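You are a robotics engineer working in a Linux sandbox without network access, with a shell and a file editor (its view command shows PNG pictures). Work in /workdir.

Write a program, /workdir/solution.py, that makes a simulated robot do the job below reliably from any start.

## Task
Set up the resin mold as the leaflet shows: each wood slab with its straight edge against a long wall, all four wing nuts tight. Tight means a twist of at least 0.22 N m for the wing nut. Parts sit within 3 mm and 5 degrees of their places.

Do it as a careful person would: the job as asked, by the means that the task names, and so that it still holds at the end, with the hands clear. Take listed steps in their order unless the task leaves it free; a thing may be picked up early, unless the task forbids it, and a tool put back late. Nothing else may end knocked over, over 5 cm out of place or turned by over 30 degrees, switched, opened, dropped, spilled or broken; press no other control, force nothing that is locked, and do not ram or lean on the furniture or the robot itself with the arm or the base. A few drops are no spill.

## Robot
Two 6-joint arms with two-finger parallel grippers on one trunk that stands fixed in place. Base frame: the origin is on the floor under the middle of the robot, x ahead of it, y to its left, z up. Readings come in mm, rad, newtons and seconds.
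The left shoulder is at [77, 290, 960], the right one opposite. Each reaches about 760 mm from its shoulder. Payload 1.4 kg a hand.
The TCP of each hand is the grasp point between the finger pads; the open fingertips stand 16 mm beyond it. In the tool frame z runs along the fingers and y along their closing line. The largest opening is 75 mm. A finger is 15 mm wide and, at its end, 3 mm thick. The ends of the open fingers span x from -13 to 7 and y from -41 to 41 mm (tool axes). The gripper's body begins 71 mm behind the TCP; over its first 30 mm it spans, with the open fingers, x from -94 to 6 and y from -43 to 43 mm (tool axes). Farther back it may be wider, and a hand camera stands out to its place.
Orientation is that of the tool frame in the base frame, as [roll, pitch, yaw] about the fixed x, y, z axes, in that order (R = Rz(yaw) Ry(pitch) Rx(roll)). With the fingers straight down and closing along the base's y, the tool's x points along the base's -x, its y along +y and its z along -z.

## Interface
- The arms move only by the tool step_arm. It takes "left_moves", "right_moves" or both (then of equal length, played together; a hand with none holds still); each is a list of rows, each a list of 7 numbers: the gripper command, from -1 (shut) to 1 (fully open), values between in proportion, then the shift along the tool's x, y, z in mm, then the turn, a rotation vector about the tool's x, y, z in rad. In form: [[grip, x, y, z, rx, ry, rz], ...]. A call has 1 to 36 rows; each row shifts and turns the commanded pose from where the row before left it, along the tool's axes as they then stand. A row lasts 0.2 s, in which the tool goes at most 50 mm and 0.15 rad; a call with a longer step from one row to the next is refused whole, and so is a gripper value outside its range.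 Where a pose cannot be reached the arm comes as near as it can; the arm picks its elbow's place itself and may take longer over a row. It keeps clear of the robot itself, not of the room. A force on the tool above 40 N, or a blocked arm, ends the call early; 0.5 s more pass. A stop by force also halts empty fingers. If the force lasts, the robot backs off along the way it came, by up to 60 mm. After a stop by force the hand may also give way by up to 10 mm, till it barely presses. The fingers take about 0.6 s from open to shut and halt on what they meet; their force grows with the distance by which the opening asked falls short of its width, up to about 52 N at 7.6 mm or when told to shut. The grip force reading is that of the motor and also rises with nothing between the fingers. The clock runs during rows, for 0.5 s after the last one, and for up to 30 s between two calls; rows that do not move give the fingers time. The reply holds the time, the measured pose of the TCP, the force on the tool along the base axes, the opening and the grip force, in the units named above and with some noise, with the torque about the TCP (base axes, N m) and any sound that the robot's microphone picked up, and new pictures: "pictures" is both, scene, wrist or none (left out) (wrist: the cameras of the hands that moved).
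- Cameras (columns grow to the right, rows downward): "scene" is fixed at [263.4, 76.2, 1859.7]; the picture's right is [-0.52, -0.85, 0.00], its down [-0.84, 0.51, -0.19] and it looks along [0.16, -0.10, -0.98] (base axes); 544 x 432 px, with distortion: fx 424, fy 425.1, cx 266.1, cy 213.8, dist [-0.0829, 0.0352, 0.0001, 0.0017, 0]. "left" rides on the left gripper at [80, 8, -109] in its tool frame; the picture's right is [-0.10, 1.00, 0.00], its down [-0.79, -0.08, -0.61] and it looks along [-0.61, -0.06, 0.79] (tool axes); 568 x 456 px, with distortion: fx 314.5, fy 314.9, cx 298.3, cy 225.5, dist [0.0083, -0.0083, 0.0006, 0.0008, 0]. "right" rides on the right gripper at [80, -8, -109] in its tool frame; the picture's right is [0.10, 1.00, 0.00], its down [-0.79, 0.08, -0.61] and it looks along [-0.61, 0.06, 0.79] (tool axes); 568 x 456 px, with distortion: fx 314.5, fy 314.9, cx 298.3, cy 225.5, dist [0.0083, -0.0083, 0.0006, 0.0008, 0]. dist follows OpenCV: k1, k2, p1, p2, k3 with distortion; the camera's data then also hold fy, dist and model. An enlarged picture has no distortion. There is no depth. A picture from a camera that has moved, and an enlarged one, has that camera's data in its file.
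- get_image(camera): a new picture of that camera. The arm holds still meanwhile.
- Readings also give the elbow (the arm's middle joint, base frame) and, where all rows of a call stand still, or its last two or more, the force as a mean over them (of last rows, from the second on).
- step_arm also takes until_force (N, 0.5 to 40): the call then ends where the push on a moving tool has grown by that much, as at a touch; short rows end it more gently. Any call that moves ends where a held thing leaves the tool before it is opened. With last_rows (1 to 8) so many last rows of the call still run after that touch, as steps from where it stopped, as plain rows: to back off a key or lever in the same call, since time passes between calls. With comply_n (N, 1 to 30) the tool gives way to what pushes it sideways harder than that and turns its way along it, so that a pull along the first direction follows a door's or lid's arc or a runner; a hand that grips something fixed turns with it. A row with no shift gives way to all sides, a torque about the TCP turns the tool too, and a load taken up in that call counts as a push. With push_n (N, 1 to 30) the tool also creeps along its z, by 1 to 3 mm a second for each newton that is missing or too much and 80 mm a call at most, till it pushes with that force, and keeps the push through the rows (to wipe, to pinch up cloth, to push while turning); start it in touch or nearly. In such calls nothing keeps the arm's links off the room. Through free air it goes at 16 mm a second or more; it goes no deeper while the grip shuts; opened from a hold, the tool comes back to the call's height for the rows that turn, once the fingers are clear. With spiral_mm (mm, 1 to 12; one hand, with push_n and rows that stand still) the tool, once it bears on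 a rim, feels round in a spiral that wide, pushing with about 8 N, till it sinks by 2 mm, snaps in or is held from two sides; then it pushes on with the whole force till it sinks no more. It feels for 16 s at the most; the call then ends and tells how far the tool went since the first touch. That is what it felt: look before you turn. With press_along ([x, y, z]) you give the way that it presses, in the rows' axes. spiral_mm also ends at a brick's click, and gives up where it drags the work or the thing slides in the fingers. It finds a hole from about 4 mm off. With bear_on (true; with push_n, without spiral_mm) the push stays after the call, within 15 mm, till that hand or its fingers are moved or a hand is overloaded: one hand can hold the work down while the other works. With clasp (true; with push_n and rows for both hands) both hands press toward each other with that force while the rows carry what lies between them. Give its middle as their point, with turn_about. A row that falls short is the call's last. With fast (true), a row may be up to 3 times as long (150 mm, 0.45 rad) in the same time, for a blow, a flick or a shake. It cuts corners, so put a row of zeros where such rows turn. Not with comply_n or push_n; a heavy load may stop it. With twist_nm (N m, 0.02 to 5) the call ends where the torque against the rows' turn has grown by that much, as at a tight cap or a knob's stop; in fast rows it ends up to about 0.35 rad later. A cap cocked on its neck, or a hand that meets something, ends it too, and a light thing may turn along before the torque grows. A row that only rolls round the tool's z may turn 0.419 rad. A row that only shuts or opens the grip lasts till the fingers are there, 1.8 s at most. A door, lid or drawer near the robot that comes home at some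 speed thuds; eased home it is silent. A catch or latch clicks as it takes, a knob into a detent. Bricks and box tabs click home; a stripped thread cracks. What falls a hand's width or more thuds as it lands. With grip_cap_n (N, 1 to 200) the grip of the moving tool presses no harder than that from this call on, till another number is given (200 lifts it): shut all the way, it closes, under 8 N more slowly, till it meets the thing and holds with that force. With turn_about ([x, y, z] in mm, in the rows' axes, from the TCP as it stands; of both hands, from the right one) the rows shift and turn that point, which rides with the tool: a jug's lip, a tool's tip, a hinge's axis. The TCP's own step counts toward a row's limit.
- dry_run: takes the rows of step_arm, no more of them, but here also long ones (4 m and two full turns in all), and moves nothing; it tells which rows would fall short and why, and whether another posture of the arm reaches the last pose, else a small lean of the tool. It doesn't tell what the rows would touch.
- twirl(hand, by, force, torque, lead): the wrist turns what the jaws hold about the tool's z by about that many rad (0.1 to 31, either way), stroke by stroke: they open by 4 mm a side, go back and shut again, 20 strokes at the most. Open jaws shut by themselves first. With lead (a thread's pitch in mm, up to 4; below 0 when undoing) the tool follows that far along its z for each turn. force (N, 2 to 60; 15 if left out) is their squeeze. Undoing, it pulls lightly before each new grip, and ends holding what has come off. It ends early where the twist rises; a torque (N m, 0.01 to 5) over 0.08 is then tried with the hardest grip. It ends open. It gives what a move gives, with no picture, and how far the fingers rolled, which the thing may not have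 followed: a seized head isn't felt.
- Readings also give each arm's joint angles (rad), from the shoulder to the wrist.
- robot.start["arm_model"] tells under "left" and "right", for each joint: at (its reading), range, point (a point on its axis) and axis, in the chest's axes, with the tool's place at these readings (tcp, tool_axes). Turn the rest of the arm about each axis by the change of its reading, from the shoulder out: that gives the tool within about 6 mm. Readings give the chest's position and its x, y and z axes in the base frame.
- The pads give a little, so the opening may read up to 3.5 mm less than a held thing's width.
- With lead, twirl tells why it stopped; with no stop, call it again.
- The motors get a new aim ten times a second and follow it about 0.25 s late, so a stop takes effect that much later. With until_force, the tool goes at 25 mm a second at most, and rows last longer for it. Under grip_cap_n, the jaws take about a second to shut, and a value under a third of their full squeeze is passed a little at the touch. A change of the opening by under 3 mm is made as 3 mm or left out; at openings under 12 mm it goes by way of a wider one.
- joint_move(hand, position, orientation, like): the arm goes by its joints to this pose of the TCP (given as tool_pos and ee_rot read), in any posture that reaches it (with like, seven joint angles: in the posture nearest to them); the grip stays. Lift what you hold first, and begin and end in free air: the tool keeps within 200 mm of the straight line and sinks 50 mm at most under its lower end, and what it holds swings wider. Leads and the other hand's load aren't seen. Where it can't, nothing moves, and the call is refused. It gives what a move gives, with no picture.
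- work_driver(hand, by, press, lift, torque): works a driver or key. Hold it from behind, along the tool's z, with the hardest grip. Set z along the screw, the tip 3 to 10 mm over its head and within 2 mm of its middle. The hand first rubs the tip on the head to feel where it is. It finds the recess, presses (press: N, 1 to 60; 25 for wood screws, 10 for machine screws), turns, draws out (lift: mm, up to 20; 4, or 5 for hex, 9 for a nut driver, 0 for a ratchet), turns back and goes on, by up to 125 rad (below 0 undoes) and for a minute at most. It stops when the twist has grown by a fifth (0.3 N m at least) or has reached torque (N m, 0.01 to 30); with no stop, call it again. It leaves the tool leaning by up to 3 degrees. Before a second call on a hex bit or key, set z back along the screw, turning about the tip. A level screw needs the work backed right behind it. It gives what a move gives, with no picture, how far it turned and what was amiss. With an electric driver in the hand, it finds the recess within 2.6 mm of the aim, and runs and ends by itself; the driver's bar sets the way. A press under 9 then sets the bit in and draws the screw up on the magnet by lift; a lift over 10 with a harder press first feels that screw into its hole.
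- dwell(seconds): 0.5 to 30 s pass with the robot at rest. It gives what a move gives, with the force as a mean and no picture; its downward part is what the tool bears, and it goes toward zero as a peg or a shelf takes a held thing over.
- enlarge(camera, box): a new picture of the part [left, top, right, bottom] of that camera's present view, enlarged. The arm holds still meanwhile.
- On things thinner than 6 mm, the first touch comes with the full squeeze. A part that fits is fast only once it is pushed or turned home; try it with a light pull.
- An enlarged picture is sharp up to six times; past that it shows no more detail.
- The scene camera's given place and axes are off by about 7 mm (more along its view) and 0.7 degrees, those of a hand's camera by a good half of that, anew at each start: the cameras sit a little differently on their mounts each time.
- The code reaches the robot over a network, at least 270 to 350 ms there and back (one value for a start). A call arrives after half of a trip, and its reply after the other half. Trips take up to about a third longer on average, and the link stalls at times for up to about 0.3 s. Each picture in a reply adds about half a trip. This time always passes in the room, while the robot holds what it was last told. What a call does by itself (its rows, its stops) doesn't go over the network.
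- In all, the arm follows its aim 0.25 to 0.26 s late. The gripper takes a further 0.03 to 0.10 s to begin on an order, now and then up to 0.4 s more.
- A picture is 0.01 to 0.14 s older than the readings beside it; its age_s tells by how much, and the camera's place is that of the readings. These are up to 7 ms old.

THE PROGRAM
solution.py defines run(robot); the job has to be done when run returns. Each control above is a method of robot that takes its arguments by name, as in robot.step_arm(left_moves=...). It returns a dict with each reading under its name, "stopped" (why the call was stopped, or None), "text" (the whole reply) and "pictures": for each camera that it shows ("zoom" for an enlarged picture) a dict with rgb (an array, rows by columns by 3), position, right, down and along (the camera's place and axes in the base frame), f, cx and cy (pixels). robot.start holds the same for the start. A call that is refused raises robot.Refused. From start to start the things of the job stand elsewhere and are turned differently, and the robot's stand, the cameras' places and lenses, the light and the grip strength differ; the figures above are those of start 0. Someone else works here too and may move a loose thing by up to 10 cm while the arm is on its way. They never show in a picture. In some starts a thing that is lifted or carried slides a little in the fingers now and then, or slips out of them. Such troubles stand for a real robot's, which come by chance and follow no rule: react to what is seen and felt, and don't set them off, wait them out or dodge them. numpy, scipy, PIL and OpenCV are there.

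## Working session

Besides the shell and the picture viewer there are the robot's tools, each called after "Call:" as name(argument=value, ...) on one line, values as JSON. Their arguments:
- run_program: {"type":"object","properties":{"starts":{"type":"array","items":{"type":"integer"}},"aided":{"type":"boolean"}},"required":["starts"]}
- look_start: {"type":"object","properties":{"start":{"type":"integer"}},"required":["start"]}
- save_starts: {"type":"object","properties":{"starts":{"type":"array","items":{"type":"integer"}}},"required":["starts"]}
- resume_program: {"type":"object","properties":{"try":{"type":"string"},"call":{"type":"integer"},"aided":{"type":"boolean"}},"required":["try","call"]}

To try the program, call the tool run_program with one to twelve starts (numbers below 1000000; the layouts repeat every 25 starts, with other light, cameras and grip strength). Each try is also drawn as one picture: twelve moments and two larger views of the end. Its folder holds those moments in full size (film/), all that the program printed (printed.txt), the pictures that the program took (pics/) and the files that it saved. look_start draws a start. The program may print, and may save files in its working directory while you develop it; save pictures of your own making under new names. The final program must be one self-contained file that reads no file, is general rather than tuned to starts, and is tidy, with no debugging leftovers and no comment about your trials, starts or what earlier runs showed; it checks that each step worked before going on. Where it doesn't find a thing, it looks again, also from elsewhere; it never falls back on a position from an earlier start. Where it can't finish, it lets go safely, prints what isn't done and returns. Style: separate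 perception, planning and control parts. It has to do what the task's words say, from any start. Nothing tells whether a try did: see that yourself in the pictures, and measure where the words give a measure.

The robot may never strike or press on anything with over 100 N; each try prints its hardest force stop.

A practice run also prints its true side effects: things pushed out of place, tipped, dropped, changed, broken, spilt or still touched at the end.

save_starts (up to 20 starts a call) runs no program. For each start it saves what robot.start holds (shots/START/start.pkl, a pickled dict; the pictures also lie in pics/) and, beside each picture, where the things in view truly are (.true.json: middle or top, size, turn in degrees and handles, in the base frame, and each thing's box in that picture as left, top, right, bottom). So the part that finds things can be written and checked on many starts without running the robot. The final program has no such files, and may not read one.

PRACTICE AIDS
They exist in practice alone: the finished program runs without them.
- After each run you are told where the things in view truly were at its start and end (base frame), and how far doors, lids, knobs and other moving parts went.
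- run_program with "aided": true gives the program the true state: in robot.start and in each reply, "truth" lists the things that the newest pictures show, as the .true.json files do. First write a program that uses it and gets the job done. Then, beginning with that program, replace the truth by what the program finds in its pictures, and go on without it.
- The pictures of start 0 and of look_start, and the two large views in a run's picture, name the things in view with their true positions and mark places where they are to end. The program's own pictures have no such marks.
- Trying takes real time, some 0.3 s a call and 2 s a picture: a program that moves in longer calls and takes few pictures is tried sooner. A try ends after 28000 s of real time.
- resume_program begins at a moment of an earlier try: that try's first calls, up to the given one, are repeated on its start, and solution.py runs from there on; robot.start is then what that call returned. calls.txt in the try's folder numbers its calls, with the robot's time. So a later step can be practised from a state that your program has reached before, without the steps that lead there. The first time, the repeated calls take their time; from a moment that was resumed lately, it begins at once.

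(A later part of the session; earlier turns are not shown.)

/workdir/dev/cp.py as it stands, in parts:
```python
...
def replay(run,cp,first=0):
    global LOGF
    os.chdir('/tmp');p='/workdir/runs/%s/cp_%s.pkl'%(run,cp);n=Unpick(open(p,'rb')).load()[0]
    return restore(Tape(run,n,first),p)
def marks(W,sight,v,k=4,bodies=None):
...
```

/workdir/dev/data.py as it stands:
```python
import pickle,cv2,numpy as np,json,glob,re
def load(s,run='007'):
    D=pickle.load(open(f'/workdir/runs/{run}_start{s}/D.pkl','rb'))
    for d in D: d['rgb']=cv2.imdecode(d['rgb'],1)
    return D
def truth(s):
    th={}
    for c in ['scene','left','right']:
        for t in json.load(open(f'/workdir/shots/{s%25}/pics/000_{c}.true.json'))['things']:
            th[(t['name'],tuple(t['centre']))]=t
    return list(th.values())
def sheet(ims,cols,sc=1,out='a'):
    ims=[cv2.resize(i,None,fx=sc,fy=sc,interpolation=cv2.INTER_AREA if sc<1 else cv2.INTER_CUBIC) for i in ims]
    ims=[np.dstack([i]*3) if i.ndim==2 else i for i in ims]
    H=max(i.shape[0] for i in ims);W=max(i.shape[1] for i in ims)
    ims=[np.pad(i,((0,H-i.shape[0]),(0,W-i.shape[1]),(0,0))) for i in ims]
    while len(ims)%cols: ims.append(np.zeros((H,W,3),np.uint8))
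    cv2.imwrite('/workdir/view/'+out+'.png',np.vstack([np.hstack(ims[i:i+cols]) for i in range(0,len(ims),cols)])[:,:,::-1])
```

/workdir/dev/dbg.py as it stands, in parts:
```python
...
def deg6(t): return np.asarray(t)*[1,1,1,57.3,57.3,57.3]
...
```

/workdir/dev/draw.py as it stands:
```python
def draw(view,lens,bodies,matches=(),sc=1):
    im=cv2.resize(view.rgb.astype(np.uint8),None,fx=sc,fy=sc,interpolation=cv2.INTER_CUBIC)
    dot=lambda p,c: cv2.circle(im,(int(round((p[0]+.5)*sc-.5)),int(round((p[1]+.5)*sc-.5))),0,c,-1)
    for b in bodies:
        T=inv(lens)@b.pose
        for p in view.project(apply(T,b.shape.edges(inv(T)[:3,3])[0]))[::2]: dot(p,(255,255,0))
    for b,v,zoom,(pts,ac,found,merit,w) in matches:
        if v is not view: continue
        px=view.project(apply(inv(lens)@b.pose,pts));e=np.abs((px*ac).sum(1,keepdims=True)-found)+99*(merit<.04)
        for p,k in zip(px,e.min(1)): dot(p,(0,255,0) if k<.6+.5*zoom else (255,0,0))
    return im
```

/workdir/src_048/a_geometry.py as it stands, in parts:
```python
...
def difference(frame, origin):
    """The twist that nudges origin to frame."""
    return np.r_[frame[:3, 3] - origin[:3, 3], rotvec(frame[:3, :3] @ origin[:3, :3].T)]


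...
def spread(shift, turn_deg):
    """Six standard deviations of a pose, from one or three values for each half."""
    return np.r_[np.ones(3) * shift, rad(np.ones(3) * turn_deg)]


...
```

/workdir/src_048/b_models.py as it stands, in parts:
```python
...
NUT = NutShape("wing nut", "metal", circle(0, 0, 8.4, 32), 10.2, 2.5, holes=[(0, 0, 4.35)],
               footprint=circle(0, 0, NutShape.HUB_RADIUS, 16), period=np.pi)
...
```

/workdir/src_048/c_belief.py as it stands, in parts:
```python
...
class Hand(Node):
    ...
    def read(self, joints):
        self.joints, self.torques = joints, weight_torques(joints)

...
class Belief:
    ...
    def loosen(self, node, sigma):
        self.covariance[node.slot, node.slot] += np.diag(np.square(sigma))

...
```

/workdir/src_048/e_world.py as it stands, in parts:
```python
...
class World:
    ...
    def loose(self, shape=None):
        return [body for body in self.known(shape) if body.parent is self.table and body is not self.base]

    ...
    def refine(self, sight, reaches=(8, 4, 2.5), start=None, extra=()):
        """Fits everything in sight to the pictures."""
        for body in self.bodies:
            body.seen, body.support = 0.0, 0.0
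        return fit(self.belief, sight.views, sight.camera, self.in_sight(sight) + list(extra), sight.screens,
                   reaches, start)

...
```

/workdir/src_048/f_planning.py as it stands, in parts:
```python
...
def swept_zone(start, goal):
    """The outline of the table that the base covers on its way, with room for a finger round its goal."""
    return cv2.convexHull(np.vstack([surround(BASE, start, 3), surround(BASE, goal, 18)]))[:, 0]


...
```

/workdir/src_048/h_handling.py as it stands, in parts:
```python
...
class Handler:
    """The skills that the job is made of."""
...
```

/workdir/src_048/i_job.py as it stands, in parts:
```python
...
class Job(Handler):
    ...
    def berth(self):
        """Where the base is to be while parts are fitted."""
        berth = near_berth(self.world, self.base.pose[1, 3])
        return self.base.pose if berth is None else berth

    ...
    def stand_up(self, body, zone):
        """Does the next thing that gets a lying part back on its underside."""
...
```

View /workdir/view/s159c.png

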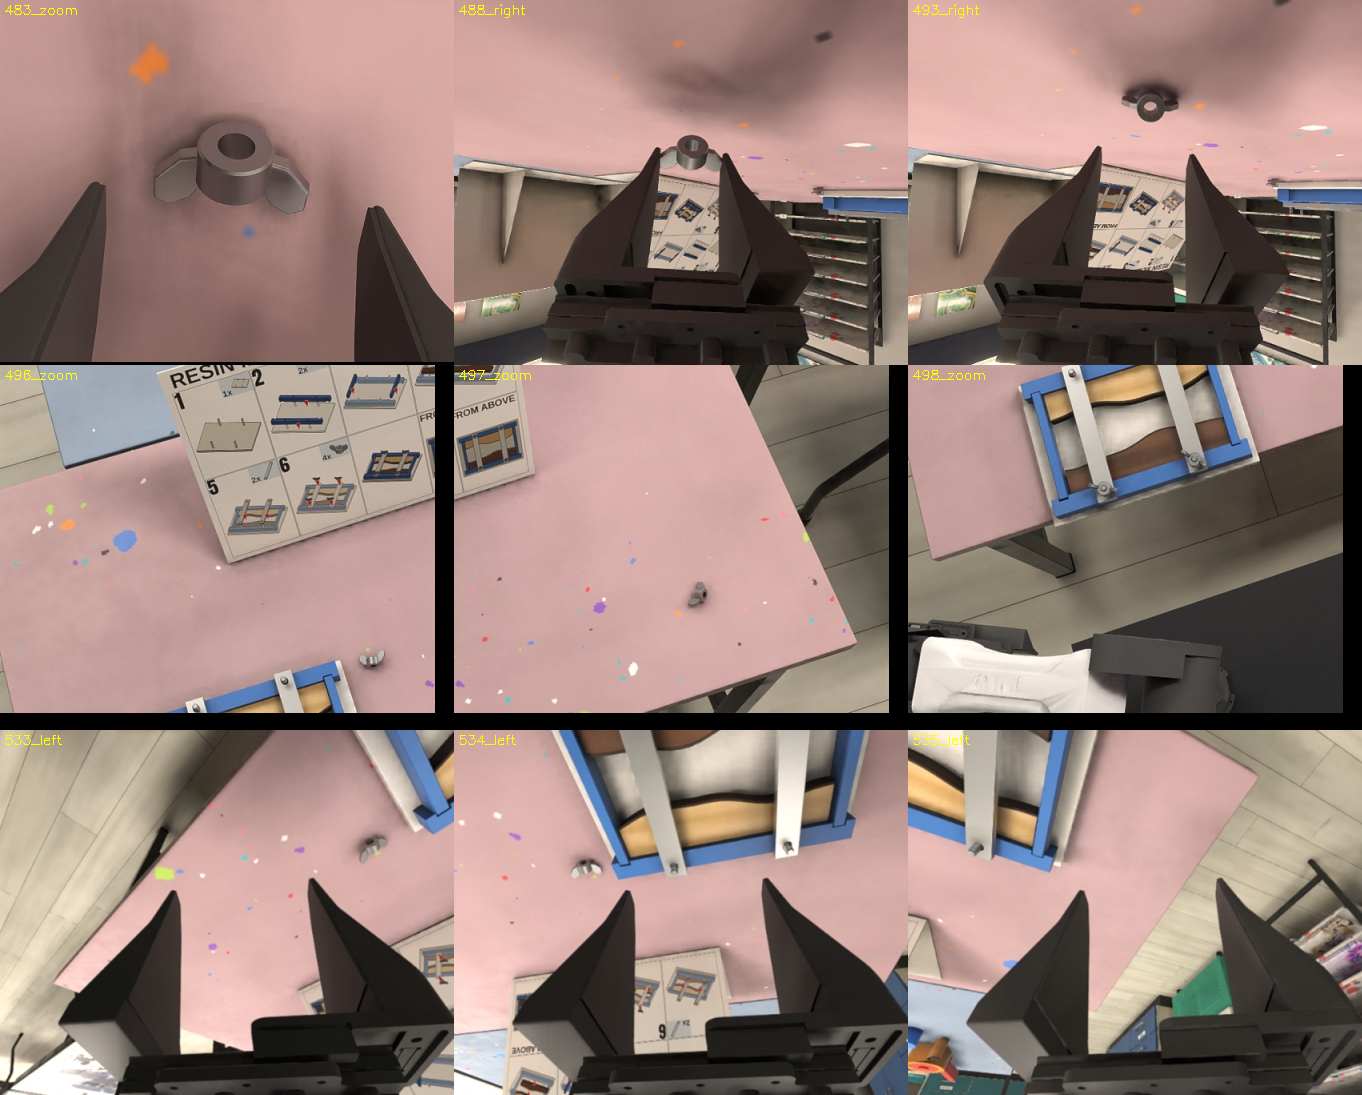

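```bash
cd /workdir && grep -v "try wing" runs/050_start159/log.txt | cut -c1-170 | head -70; ls runs/050_start159/ov; cat dev/nutbench.py dev/nutset.py | head -80; grep -n "def match_silhouette" -A32 src/d_vision.py; grep -n "def match_edges" -A25 src/d_vision.py
```

```text
441 checkpoint c441
445    found wing nut False 0.95 [514.3 112.6  -0.    0.   -0.  -12.9] False
445 survey lost []
445 STATE 1 [514.3 112.   -0.    0.   -0.  -13. ]
445 checkpoint c445
445 plan wing nut left False 5.4 [514.3 112. ] [474.  85.]
447    look l 671 0.80 
447 MISHAP the wing nut is not where it was
450 checkpoint c450
455    found wing nut False 0.94 [514.3 112.6  -0.    0.   -0.  -13. ] False
455 survey lost []
455 STATE 1 [514.3 112.   -0.    0.   -0.  -13. ]
455 checkpoint c455
455 plan wing nut left False 5.9 [514.3 112. ] [496.  85.]
457    look l 669 0.88 
459   over [-0.6 -0.  -0.3  0.  -0.  -0.1]
460   lower [-1.1  0.2 -1.4  0.1  0.1 -0.1]
461   shut 9.8 36.0
462    text: stopped in row 5 (left hand): the held thing left the tool; the commanded pose is now the measured one
462 MISHAP the left arm was stopped: stopped in row 5 (left hand): the held thing left the tool; the commanded pose is now the measured one
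463   ALERT dropped wing nut [514.2 111.8 766.3]
466 checkpoint c466
471    found wing nut True 0.97 [510.  105.7  -0.   -0.    0.   -1.8] False
471 survey lost []
471 STATE upright [510.1 105.7  -0.   -0.    0.   -1.7]
447.jpg
457.jpg
exec(open('/workdir/dev/cp.py').read())
import glob,sys
if sys.argv[1]=='old':
    src=open('/workdir/src_031/e_world.py').read();g=dict(globals());exec(src,g);World.find_again=g['World'].find_again
log=lambda *a:None;Body.fallen=False
rng=np.random.default_rng(1);bad=0;n=0;E=[];t0=time.time()
for f in sorted(glob.glob('/tmp/nutset/*.pkl')):
    J,s,b=Unpick(open(f,'rb')).load();W=J.world
    ref=inv(s.camera.pose)@b.pose;sup=b.support;hand=s.camera.parent;lens=s.camera.pose
    e=s.camera.pose[:3,3]-b.pose[:3,3];el=np.degrees(np.arcsin(e[2]/norm(e)))
    if sup>0.6:
        hand.state=hand.state+np.eye(24)[2]*rng.uniform(-4,4)
        b.state=shifted(b.state,[*rng.uniform(-7,7,2),0])@flat(0,0,0,rng.uniform(-1,1))
    W.find_again(s,b);n+=1
    if b.parent is None: print(f[12:-4],'el %.0f'%el,'LOST');bad+=1;continue
    got=lens@inv(s.camera.pose)@b.pose;d=deg6(difference(got,lens@ref));d[5]=(d[5]+90)%180-90
    if norm(d[3:5])>20: d[3:5]=np.degrees(got[:2,2])
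    E.append(d)
    if norm(d[:2])>2 or abs(d[5])>4 or sup<.6: print(f[12:-4],'el %.0f'%el,d,'%.2f %.2f'%(sup,b.support))
print(n,'lost',bad,'rms',np.sqrt(np.mean(np.square(E),0)),'time',(time.time()-t0)/n)
exec(open('/workdir/dev/cp.py').read())
import glob,sys
class Stop(Exception): pass
n=0
for run in sorted(os.listdir('/workdir/runs')):
    if run[:3] not in sys.argv[1:]: continue
    for cp in ('11','12','13','14'):
        if not os.path.exists('/workdir/runs/%s/cp_%s.pkl'%(run,cp)): continue
        try: J=replay(run,cp)
        except Exception as e: print(run,cp,'load',repr(e)[:60]);continue
        def look(arm,doubts=None,wide=False,close_up=None,J=J):
            s=Handler.look(J,arm,doubts,wide,close_up)
            b=[b for b in (doubts or {}) if b.shape is NUT and b.parent is J.world.table]
            if b and close_up is not None:
                del J.look
                Pick(open('/tmp/nutset/%s_%s.pkl'%(run,cp),'wb')).dump((J,s,b[0]))
                e=s.camera.pose[:3,3]-b[0].pose[:3,3]
                print(run,cp,'%.2f elev %.0f'%(b[0].support,np.degrees(np.arcsin(e[2]/norm(e)))),end=' | ');raise Stop
            return s
        J.look=look
        try: J.work()
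        except Stop: pass
        except Exception as e: print(run,cp,repr(e)[:60])
337:def match_silhouette(view, lens, table, solids, frames):
338-    """Which of the frames, shifted on the table, makes the solids best fill a patch that is not table; and how well."""
339-    middle = frames[0][:3, 3]
340-    centre, *steps = view.project(apply(inv(lens), middle + np.eye(3, k=-1)))
341-    if not view.shows(centre):
342-        return frames[0], 0.0
343-    steps = np.transpose(steps - centre)
344-    half = int(32 * norm(steps, 2))
345-    patch = 1 - likeness(tint(cv2.getRectSubPix(view.rgb, (2 * half + 1,) * 2, tuple(centre))), "table", table)
346-    inner, options = slice(half // 2, -half // 2), []
347-    for frame in frames:
348-        mask = np.zeros_like(patch)
349-        for solid in solids:
350-            pixels = view.project(apply(inv(lens) @ frame, solid.corners)) - centre + half
351-            cv2.fillConvexPoly(mask, cv2.convexHull((16 * pixels).astype(np.int32)), 1, shift=4)
352-        rim = cv2.dilate(mask, np.ones((max(1, half // 12) * 2 + 1,) * 2)) - mask
353-        scores = cv2.filter2D(patch, -1, mask / mask.sum() - rim / rim.sum())[inner, inner]
354-        shift = np.linalg.solve(steps, np.add(cv2.minMaxLoc(scores)[3], half // 2 - half))
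355-        options.append((-scores.max(), (shifted(frame, [*shift, 0]), float(scores.max()))))
356-    return cheapest(options)
357-
358-
359-def match_edges(view, lens, body, reach, grain=0.4):
360-    """The turn about its axis and the shift across the line of sight, by up to reach mm, that best lay
361-    a nut's edges on those of the view."""
362-    middle, slack = apply(inv(lens), body.pose[:3, 3]), round(reach / grain)
363-    centre, zoom, half = view.project(middle), middle[2] / view.focal[0] / grain, slack + round(30 / grain)
364-    smooth, warp = cv2.GaussianBlur(view.rgb, (0, 0), 0.6 / zoom), np.c_[zoom * np.eye(2), half - zoom * centre]
365-    patch = cv2.warpAffine(smooth, warp, (2 * half,) * 2, flags=cv2.INTER_CUBIC, borderMode=cv2.BORDER_REPLICATE)
366-    slopes, maps = np.stack(np.gradient(patch, axis=(1, 0)), axis=-1), []
367-    for way in circle(0, 0, 1, 16)[:8]:
368-        across, along = (norm(slopes @ axis, axis=2) ** 2 for axis in (way, way[::-1] * [1, -1]))
369-        maps.append(cv2.GaussianBlur(across / (across + 6 * along + 16), (0, 0), 0.8))
359:def match_edges(view, lens, body, reach, grain=0.4):
360-    """The turn about its axis and the shift across the line of sight, by up to reach mm, that best lay
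361-    a nut's edges on those of the view."""
362-    middle, slack = apply(inv(lens), body.pose[:3, 3]), round(reach / grain)
363-    centre, zoom, half = view.project(middle), middle[2] / view.focal[0] / grain, slack + round(30 / grain)
364-    smooth, warp = cv2.GaussianBlur(view.rgb, (0, 0), 0.6 / zoom), np.c_[zoom * np.eye(2), half - zoom * centre]
365-    patch = cv2.warpAffine(smooth, warp, (2 * half,) * 2, flags=cv2.INTER_CUBIC, borderMode=cv2.BORDER_REPLICATE)
366-    slopes, maps = np.stack(np.gradient(patch, axis=(1, 0)), axis=-1), []
367-    for way in circle(0, 0, 1, 16)[:8]:
368-        across, along = (norm(slopes @ axis, axis=2) ** 2 for axis in (way, way[::-1] * [1, -1]))
369-        maps.append(cv2.GaussianBlur(across / (across + 6 * along + 16), (0, 0), 0.8))
370-    windows, options = np.lib.stride_tricks.sliding_window_view(maps, (2 * slack + 1,) * 2, axis=(1, 2)), []
371-    for turn in np.arange(0, body.shape.period, rad(4)):
372-        to_camera = inv(lens) @ body.pose @ flat(0, 0, 0, turn)
373-        points, tangents, _, _ = body.shape.edges(inv(to_camera)[:3, 3])
374-        pixels = view.project(apply(to_camera, points))
375-        steps = view.project(apply(to_camera, points + tangents)) - pixels
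376-        ways = (np.arctan2(steps[:, 0], -steps[:, 1]) * 8 / np.pi).round().astype(int) % 8
377-        columns, rows = ((pixels - centre) * zoom + half - slack).round().astype(int).clip(0, 2 * (half - slack) - 1).T
378-        scores = np.tensordot(norm(steps, axis=1), windows[ways, rows, columns] - 0.2, 1)
379-        shift = np.subtract(cv2.minMaxLoc(scores)[3], slack) * grain
380-        options.append((-scores.max(), (turn, lens[:3, :2] @ shift)))
381-    return cheapest(options)
382-
383-
384-def edge_score(view, lens, body, blockers, slack=1.0):
```

View /workdir/runs/050_start159/ov/447.jpg

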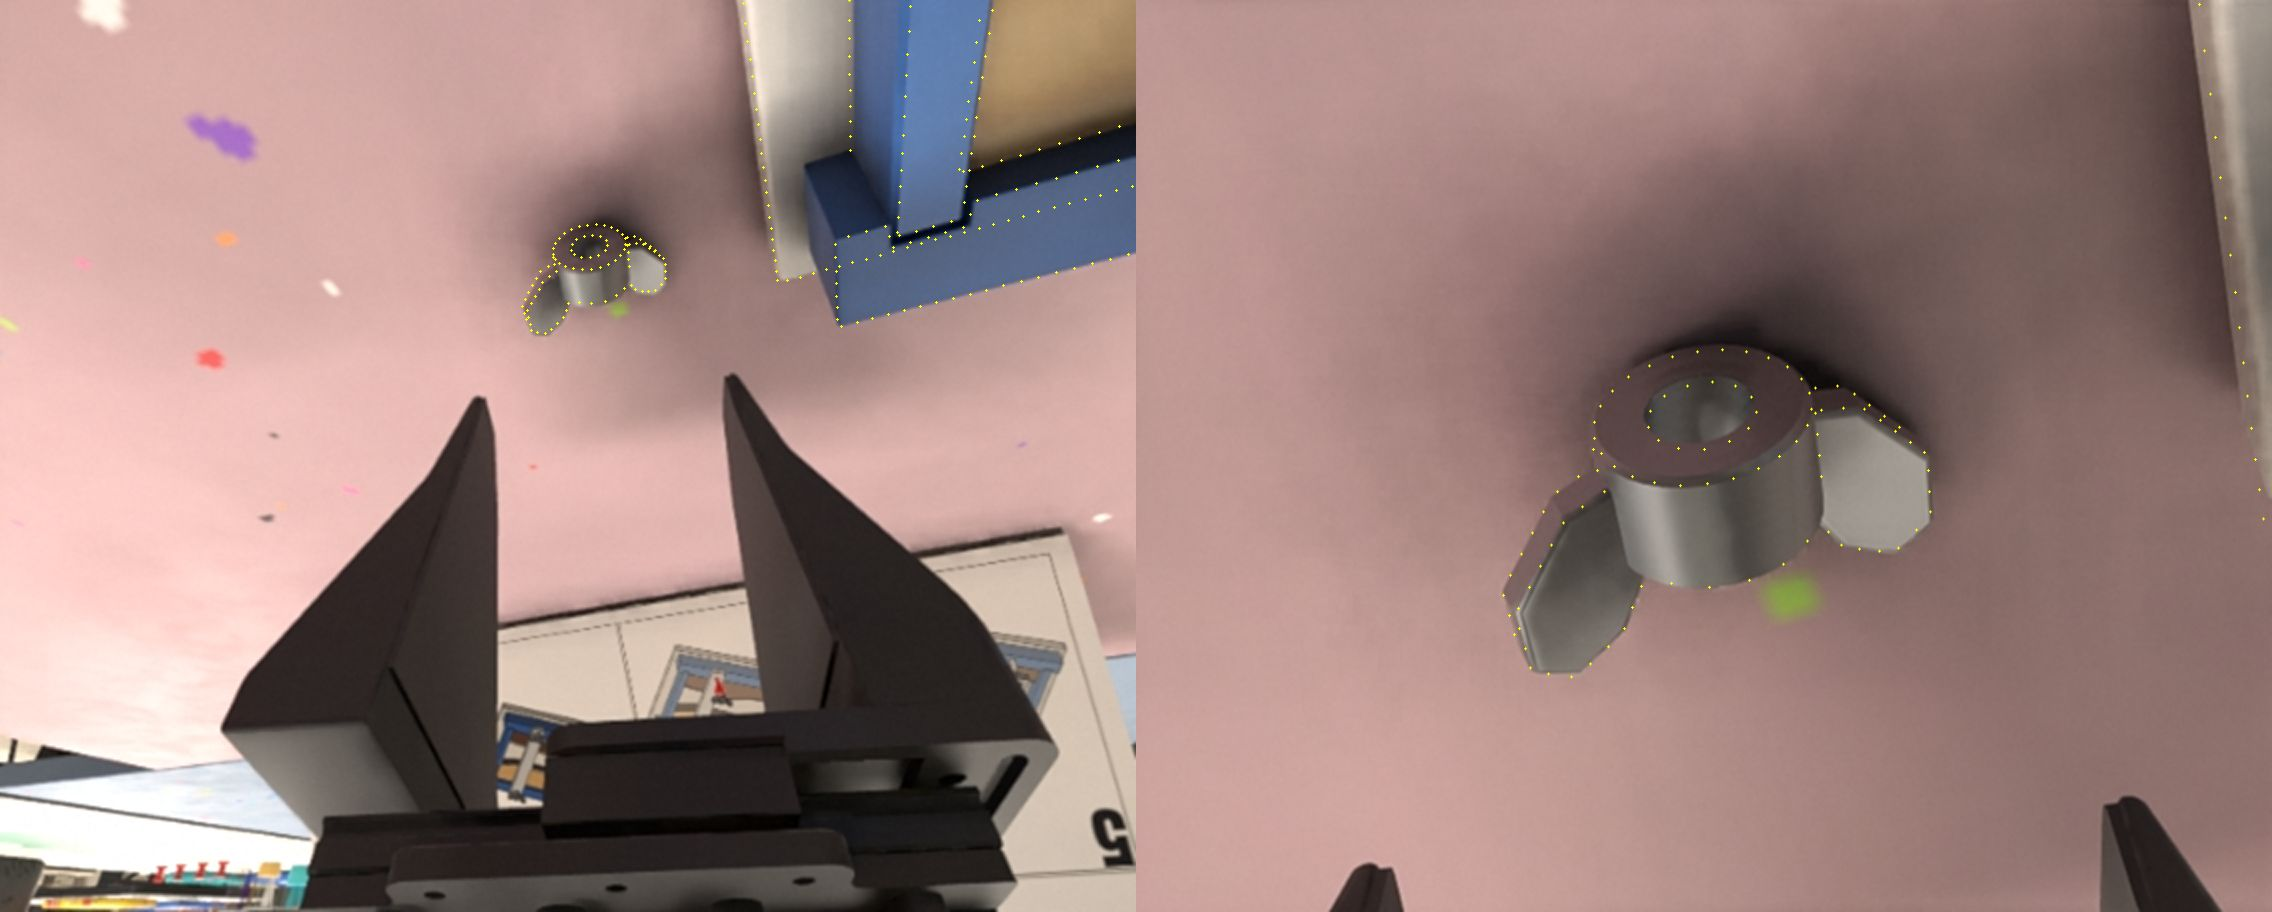

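```bash
cd /workdir && sed -n 1,215p src/d_vision.py; sed -n 384,400p src/d_vision.py
```

```text
# ======================================================================================
# Perception: pictures, and fitting the models to their edges
# ======================================================================================
def picture_pose(picture):
    axes = np.array([picture["right"], picture["down"], picture["along"]], float).T
    return pose(Rotation.from_matrix(axes).as_matrix(), picture["position"])


class View:
    """One picture with its lens's data."""

    def __init__(self, picture):
        self.rgb = np.ascontiguousarray(picture["rgb"], np.float32)
        self.size = np.array(self.rgb.shape[1::-1])
        self.focal = np.array([picture["f"], picture.get("fy", picture["f"])], float)
        self.centre = np.array([picture["cx"], picture["cy"]], float) - 0.5
        self.dist = np.asarray(picture.get("dist", np.zeros(5)), float)

    def project(self, points):
        """Pixels of points that are given in the camera's axes."""
        xy = np.clip(points[..., :2] / np.maximum(points[..., 2:], 1.0), -1.6, 1.6)
        x, y = xy[..., 0], xy[..., 1]
        k1, k2, p1, p2, k3 = self.dist
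        r2 = x * x + y * y
        radial = 1 + r2 * (k1 + r2 * (k2 + r2 * k3))
        distorted = np.stack([x * radial + 2 * p1 * x * y + p2 * (r2 + 2 * x * x),
                              y * radial + p1 * (r2 + 2 * y * y) + 2 * p2 * x * y], axis=-1)
        return distorted * self.focal + self.centre

    def shows(self, pixels, border=3):
        return ((pixels > border) & (pixels < self.size - 1 - border)).all(axis=-1)

    def sample(self, pixels):
        grid = pixels.reshape(len(pixels), -1, 2).astype(np.float32)
        out = cv2.remap(self.rgb, grid[..., 0], grid[..., 1], cv2.INTER_CUBIC, borderMode=cv2.BORDER_REPLICATE)
        return out.reshape(pixels.shape[:-1] + (3,)).clip(0, 255)


def tint(rgb):
    """Redness, blueness and brightness on logarithmic scales."""
    red, green, blue = np.moveaxis(np.log(rgb + 12.0), -1, 0)
    return np.stack([red - green, blue - green, green], axis=-1)


def hidden(eye, points, blockers):
    """Which points lie behind one of the blockers: (pose, solids, margin)."""
    out = np.zeros(len(points), bool)
    for frame, solids, margin in blockers:
        back = inv(frame)
        local_eye, local = apply(back, eye), apply(back, points)
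        for solid in solids:
            out |= solid.hides(local_eye, local, margin)
    return out


def face_tint(view, lens, body, blockers):
    """The usual tint of what shows of a body's top face, or None."""
    frame, shape = body.pose, body.shape
    if shape.face is None:
        return np.zeros(3)
    world = apply(frame, shape.face)
    pixels = view.project(apply(inv(lens), world))
    shown = view.shows(pixels)
    shown[shown] = ~hidden(lens[:3, 3], world[shown], blockers + [(frame, shape.extras, 0.7)])
    return np.median(tint(view.sample(pixels[shown])), axis=0) if shown.sum() >= 3 else None


def find_edges(view, lens, body, blockers, reach):
    """Looks across each visible edge of a body, up to reach pixels to either side.

    Returns the edge points, their normals in the picture, for each the positions along
    the normal and the merits of the best few edges found there, and the points' weights.
    """
    frame = body.pose
    to_camera = inv(lens) @ frame
    points, tangents, normals, kinds = body.shape.edges(inv(to_camera)[:3, 3])
    local = apply(to_camera, points)
    pixels = view.project(local)
    keep = view.shows(pixels) & (local[:, 2] > 30)
    if keep.sum() >= 6:
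        keep[keep] = ~hidden(lens[:3, 3], apply(frame, points[keep]), blockers)
    face = face_tint(view, lens, body, blockers) if keep.sum() >= 6 else None
    if face is None:
        return None
    points, tangents, normals, kinds, pixels = (a[keep] for a in (points, tangents, normals, kinds, pixels))
    along = view.project(apply(to_camera, points + 0.5 * tangents)) - pixels
    outward = view.project(apply(to_camera, points + 0.5 * normals)) - pixels
    weight = np.minimum(norm(along, axis=1), 1.5)
    along /= np.maximum(norm(along, axis=1, keepdims=True), 1e-9)
    across = along[:, ::-1] * [1, -1]
    across *= np.where((across * outward).sum(axis=1) < 0, -1, 1)[:, None]

    offsets = np.arange(-reach - 4, reach + 4.1, 0.5)
    line = pixels[:, None] + offsets[:, None] * across[:, None]
    profile = sum(view.sample(line + k * along[:, None]) for k in (-1, 0, 1)) / 3
    strength = 2 * norm(ndimage.gaussian_filter1d(profile, 1.5, axis=1, order=1), axis=2)
    tints = tint(ndimage.uniform_filter1d(profile, 3, axis=1))
    inside, outside = np.roll(tints, 5, axis=1), np.roll(tints, -5, axis=1)
    scale = np.where(kinds[:, None, None] == HUE_EDGE, [0.25, 0.25, 1.2],
                     [0.09, 0.09, 0.55 if body.shape.colour == "metal" else 0.3])
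    like_inside, like_outside = (1 / (1 + (((t - face) / scale) ** 2).sum(axis=2)) for t in (inside, outside))
    darker_inside = np.clip((outside - inside)[..., 2] / 0.3, 0, 1)
    bounding = like_inside * (1.15 - like_outside)
    fitting = np.choose(kinds[:, None], [bounding, bounding, darker_inside, 0.4])
    merit = fitting * strength ** 2 / (strength ** 2 + 49)
    before, after = np.roll(strength, 1, axis=1), np.roll(strength, -1, axis=1)
    merit *= (strength > before) & (strength >= after) & (strength > 3) & (np.abs(offsets) <= reach)
    exact = offsets + 0.25 * (before - after) / np.minimum(before - 2 * strength + after, -1e-6)
    best = np.argsort(-merit, axis=1)[:, :3]
    found = np.take_along_axis(exact, best, axis=1) + (pixels * across).sum(axis=1, keepdims=True)
    return points, across, found, np.take_along_axis(merit, best, axis=1), weight


def fit(belief, views, camera, bodies, screens=list, reaches=(10, 5, 2.5), start=None):
    """Updates the belief till the bodies' edges and those in the views agree.

    All views are from the camera as it stands. screens() lists what else hides things.
    start is a change of the belief's state to begin from.
    """
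    size = len(belief.covariance)
    moved = np.zeros(size) if start is None else start.copy()
    belief.step(moved)
    coarsest = min(view.focal[0] for view in views)
    for reach in reaches:
        matches, lens = [], camera.pose
        blockers = [(body.pose, body.shape.solids, 1.0) for body in bodies]
        for (index, body), view in itertools.product(enumerate(bodies), views):
            others = [] if body.shape.face is None else screens() + blockers[:index] + blockers[index + 1:]
            zoom = view.focal[0] / coarsest
            edges = find_edges(view, lens, body, others, np.ceil(reach * zoom))
            if edges is not None:
                matches.append((body, view, zoom, edges))
        for width in np.geomspace(0.6, 0.2, 4) * reach:
            information, gradient = np.zeros((size, size)), np.zeros(size)
            tally = {body: np.zeros(2) for body in bodies}
            lens, camera_twists = camera.pose, belief.twists(camera)
            for body, view, zoom, (points, across, found, merit, weight) in matches:
                world = apply(body.pose, points)
                local = apply(inv(lens), world)
                errors = (view.project(local) * across).sum(axis=1, keepdims=True) - found
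                trust = merit / (1 + (errors / (width * zoom)) ** 2) ** 2
                pick = trust.argmax(axis=1)[:, None]
                error, trust, merit = (np.take_along_axis(a, pick, axis=1)[:, 0] for a in (errors, trust, merit))
                agrees = (np.abs(error) < body.shape.slack + 0.5 * zoom) & (merit > 0.04)
                tally[body] += [weight.sum(), weight @ agrees]
                pull = across * view.focal / local[:, 2:]
                pull = np.c_[pull, -(pull * local[:, :2]).sum(axis=1) / local[:, 2]] @ lens[:3, :3].T
                slopes = np.c_[pull, np.cross(world, pull)]
                weights = weight * trust / (zoom * (0.9 + 0.3 * width) ** 2)
                twists = belief.twists(body) - camera_twists
                information += twists.T @ (slopes.T @ (slopes * weights[:, None])) @ twists
                gradient += twists.T @ (slopes.T @ (weights * error))
            system = np.eye(size) + belief.covariance @ information
            change = np.linalg.solve(system, belief.covariance @ (information @ moved - gradient)) - moved
            belief.step(change)
            moved += change
    covariance = np.linalg.solve(system, belief.covariance)
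    belief.covariance = (covariance + covariance.T) / 2
    for body, (seen, agreeing) in tally.items():
        body.seen, body.support = seen, agreeing / max(seen, 1)
    return matches


# ======================================================================================
# Perception: colours, and searching for things by them
# ======================================================================================
# Tints relative to the table's: usual value and tolerance.
COLOURS = {"table": ((0, 0, -0.1), (0.06, 0.06, 0.6)),
           "blue": ((-0.54, 0.37, -0.2), (0.2, 0.13, 0.3)),
           "white": ((-0.16, -0.05, 0.35), (0.08, 0.07, 0.25)),
           "metal": ((-0.15, -0.04, 0.1), (0.06, 0.06, 0.55)),
           "paper": ((-0.15, -0.08, 0.0), (0.07, 0.08, 0.4)),
           "maple": ((0.0, -0.36, 0.17), (0.1, 0.12, 0.35)),
           "walnut": ((0.1, -0.2, -0.6), (0.08, 0.08, 0.35)),
           "bark": ((0.05, -0.2, -0.9), (0.1, 0.1, 0.45))}
DARK = 4.2  # the brightness under which a hue tells little


class Camera(Node):
    """A camera's pose, and the redness and blueness that its colour cast gives the pink table top."""

    def __init__(self, parent, local, picture):
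        super().__init__(parent, local)
        view, spots = View(picture), [(x, y, TABLE_HEIGHT) for x in range(320, 700, 6) for y in range(-400, 560, 6)]
        pixels = view.project(apply(inv(picture_pose(picture)), np.array(spots)))
        tints = tint(view.sample(pixels[view.shows(pixels)]))
        hues = tints[tints[:, 2] > DARK, :2]
        self.hue = np.median(hues[hues.sum(axis=1) > np.percentile(hues.sum(axis=1), 70)], axis=0)
        self.hue = self.table_tint(view)[:2]

    def table_tint(self, view):
        """The tint of the table top in one of this camera's views."""
        tints = tint(cv2.blur(view.rgb, (5, 5))[::4, ::4]).reshape(-1, 3)
        near = tints[(norm(tints[:, :2] - self.hue, axis=1) < 0.06) & (tints[:, 2] > DARK)]
        if len(near) < 100:
            return np.r_[self.hue, np.percentile(tints[:, 2], 65)]
        return np.r_[np.median(near[:, :2], axis=0), np.percentile(near[:, 2], 65)]


def likeness(tints, colour, table):
    """How well each tint is the colour's, from 0 to 1."""
    usual, tolerance = COLOURS[colour]
    off = (((tints - table - usual) / tolerance) ** 2).sum(axis=-1)
    return (1 / (1 + (off / 2) ** 2)).astype(np.float32)


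def clear_pixels(view, lens, blockers):
    """1 where none of the blockers covers the picture, else 0."""
    mask = np.ones(view.rgb.shape[:2], np.float32)
    for frame, solids, _ in blockers:
        for solid in solids:
            corners = apply(inv(lens) @ frame, solid.corners)
            corners[:, 2] = np.maximum(corners[:, 2], 10)
            pixels = corners[:, :2] / corners[:, 2:] * view.focal + view.centre
            cv2.fillConvexPoly(mask, cv2.convexHull(pixels.round().astype(np.int32)), 0)
def edge_score(view, lens, body, blockers, slack=1.0):
    """How much edge lies within slack pixels of where the body's edges should be, and how much could."""
    edges = find_edges(view, lens, body, blockers, np.ceil(slack + 0.5))
    if edges is None:
        return np.zeros(2)
    points, across, found, merit, weight = edges
    errors = (view.project(apply(inv(lens) @ body.pose, points)) * across).sum(axis=1, keepdims=True) - found
    return np.array([weight @ (merit / (1 + (errors / slack) ** 4)).max(axis=1), weight.sum()])
```

```bash
cd /workdir && cat src/c_belief.py; grep -l "found wing nut False" runs/*/log.txt; cat runs/048_start159/pics/504_zoom.json
```

```text
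# ======================================================================================
# Perception: what is believed about the poses, and how surely
# ======================================================================================
class Node:
    """A pose relative to a parent's. Its state moves by twists in the parent's axes."""

    def __init__(self, parent, local):
        self.parent, self.state, self.slot = parent, local, None

    @property
    def pose(self):
        return self.state if self.parent is None else self.parent.pose @ self.state

    def step(self, change):
        self.state = nudged(self.state, change)

    def twists(self):
        """How the node moves, as a twist about the origin, for each entry of its state."""
        axes = np.eye(3) if self.parent is None else self.parent.pose[:3, :3]
        return np.block([[axes, skew(self.pose[:3, 3]) @ axes], [np.zeros((3, 3)), axes]])


class Body(Node):
    """A part, with how much of it the last fit saw and how much of that agreed.

    One that may have fallen can lie on its side, or on other parts.
    """

    def __init__(self, shape, parent, local):
        super().__init__(parent, local)
        self.shape, self.seen, self.support, self.fallen = shape, 0.0, 0.0, False

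    @property
    def upright_pose(self):
        """The pose of a lying part's righted shape; of those that look alike, the one that is most nearly upright."""
        frames = [self.pose @ flat(0, 0, 0, turn) @ self.shape.upright for turn in np.arange(0, 6, self.shape.period)]
        return max(frames, key=lambda frame: round(frame[2, 2], 3))


class Hand(Node):
    """Where a tool truly is, given the readings: the arm's foot, joints and links are all a little off."""
    FOOT, ZERO, FLEX, PLAY = (slice(6 * i, 6 * i + 6) for i in range(4))
    USUAL = np.r_[0, 0, 0, 0, -0.014, 0, np.zeros(6), 0, 0.0012, 0.002, 0.012, 0.005, 0, np.zeros(6)]
    PLAY_SPREAD = np.array([2.2, 1.0, 1.2, 1.6, 1.6, 1.5]) / 1000
    SPREAD = np.r_[2, 2, 2, 0.003, 0.006, 0.001, 0.012, 0.015, 0.012, 0.035, 0.035, 0.045,
                   0, 0.001, 0.002, 0.01, 0.015, 0, PLAY_SPREAD]

    def __init__(self, foot):
        super().__init__(None, self.USUAL)
        self.foot, self.joints, self.torques = foot, np.zeros(6), np.zeros(6)

    def read(self, joints):
        self.joints, self.torques = joints, weight_torques(joints)

    def errors(self, torques):
        return self.state[self.ZERO] + self.state[self.FLEX] * torques + self.state[self.PLAY]

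    @property
    def true_foot(self):
        return nudged(self.foot, self.state[self.FOOT])

    @property
    def pose(self):
        return self.true_foot @ arm_chain(self.joints + self.errors(self.torques))[2]

    def true_joints(self, tool):
        """How the joints truly stand with the tool at this pose, and the arm's stretch."""
        return arm_joints(inv(self.true_foot) @ tool)

    def readings(self, true_joints):
        return true_joints - self.errors(weight_torques(true_joints))

    def joints_for(self, tool):
        """The joint readings at which the tool is truly at this pose, or as near it as the arm reaches."""
        return bent(self.readings(self.true_joints(tool)[0]), 0.42)

    def pose_at(self, joints):
        return self.true_foot @ arm_chain(joints + self.errors(weight_torques(joints)))[2]

    def step(self, change):
        self.state = self.state + change

    def twists(self):
        foot = self.true_foot
        points, axes, _ = arm_chain(self.joints + self.errors(self.torques))
        axes = axes @ foot[:3, :3].T
        joints = np.c_[np.cross(apply(foot, points), axes), axes].T
        return np.hstack([Node(None, foot).twists(), joints, joints * self.torques, joints])


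class Belief:
    """The joint uncertainty of all nodes: a Kalman filter whose mean the nodes hold."""

    def __init__(self):
        self.nodes, self.covariance = [], np.zeros((0, 0))

    def add(self, node, sigma):
        size = len(self.covariance)
        node.slot = slice(size, size + len(sigma))
        self.covariance = np.pad(self.covariance, (0, len(sigma)))
        self.nodes.append(node)
        self.loosen(node, sigma)
        return node

    def loosen(self, node, sigma):
        self.covariance[node.slot, node.slot] += np.diag(np.square(sigma))

    def forget(self, node, sigma, part=slice(None)):
        """Makes a node's state, or a part of it, this uncertain and unrelated to the rest."""
        entries = np.arange(len(self.covariance))[node.slot][part]
        self.covariance[entries], self.covariance[:, entries] = 0, 0
        self.covariance[entries, entries] = np.square(sigma)

    def twists(self, node):
        out = np.zeros((6, len(self.covariance)))
        while node is not None:
            if node.slot is not None:
                out[:, node.slot] = node.twists()
            node = node.parent
        return out

    def relative(self, node, other):
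        """How the node moves against the other, as a twist about its own origin, for each entry."""
        twists = self.twists(node) - self.twists(other)
        twists[:3] -= skew(node.pose[:3, 3]) @ twists[3:]
        return twists

    def step(self, change):
        for node in self.nodes:
            node.step(change[node.slot])

    def save(self):
        return [node.state for node in self.nodes], self.covariance.copy()

    def restore(self, saved):
        states, covariance = saved
        self.nodes, self.covariance = self.nodes[:len(states)], covariance.copy()
        for node, state in zip(self.nodes, states):
            node.state = state


runs/025_start13/log.txt
runs/026_start13/log.txt
runs/027_start13/log.txt
runs/028_start5/log.txt
runs/029_start0/log.txt
runs/030_start3/log.txt
runs/031_start41/log.txt
runs/033_start100/log.txt
runs/033_start111/log.txt
runs/049_start159/log.txt
runs/050_start159/log.txt
{"position": [504.4, -386.9, 903.4], "right": [-0.8909, -0.4535, 0.0269], "down": [-0.3394, 0.7038, 0.6241], "along": [-0.3019, 0.5469, -0.7809], "f": 938.6, "cx": 298.4, "cy": 436.6, "age_s": 0.034}
```

```bash
cd /workdir && cat dev/core.py | head -20; cat > dev/t49.py <<'EOF'
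exec(open('/workdir/dev/cp.py').read())
log=lambda *a:None
class Stop(Exception): pass
J=replay('050_start159','c445',441);W=J.world
def look(arm,doubts=None,wide=False,close_up=None):
    global S
    S=Handler.look(J,arm,doubts,wide,close_up);raise Stop
J.look=look
nut=W.loose(NUT)[0]
try: J.stand_up(nut,swept_zone(J.base.pose,J.berth()))
except Stop: pass
print(nut.seen,nut.support,deg6(difference(nut.state,np.eye(4))))
ims=[marks(W,S,S.views[1],3,[nut])[400:1150,450:1300]]
W.belief.loosen(nut,spread([1,1,2],[8,8,4]));W.refine(S,(4,2.5,2.5))
print(nut.seen,nut.support,deg6(difference(nut.state,np.eye(4))))
ims.append(marks(W,S,S.views[1],3,[nut])[400:1150,450:1300])
cv2.imwrite('/workdir/view/n1.png',np.hstack(ims)[:,:,::-1])
EOF
python dev/t49.py
```

```text
import sys,glob,time
for f in sorted(glob.glob('/workdir/src/[a-z]_*.py')): exec(compile(open(f).read(),f,'exec'))
np.set_printoptions(precision=2,suppress=True,linewidth=200)
sys.path.insert(0,'/workdir/dev')
from data import *
exec(open('/workdir/dev/draw.py').read())
def true_poses(s):
    out=[];T=truth(s)
    if not any(t['name']=='mold base' for t in T):
        T.append(dict(name='mold base',centre=[570,{3:100,15:50}.get(s%25,0),0],yaw=-90))
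    for t in T:
        sh,off={'mold base':(BASE,0),'long mold wall':(LONG_WALL,0),'short mold wall':(SHORT_WALL,90),'walnut slab':(WALNUT,0),'maple slab':(MAPLE,0),'clamp bar':(BAR,90),'wing nut':(NUT,0)}.get(t['name'],(None,0))
        if sh: out.append((sh,flat(*t['centre'][:2],0,rad(t['yaw']+off))))
    return out
464.48683942469415 0.7362351569250251 [513.5 112.6  -0.    0.    0.  -11.5]
464.22462842053534 0.7392838240578128 [513.5 112.5  -0.2   0.5   0.8 -11.2]
```

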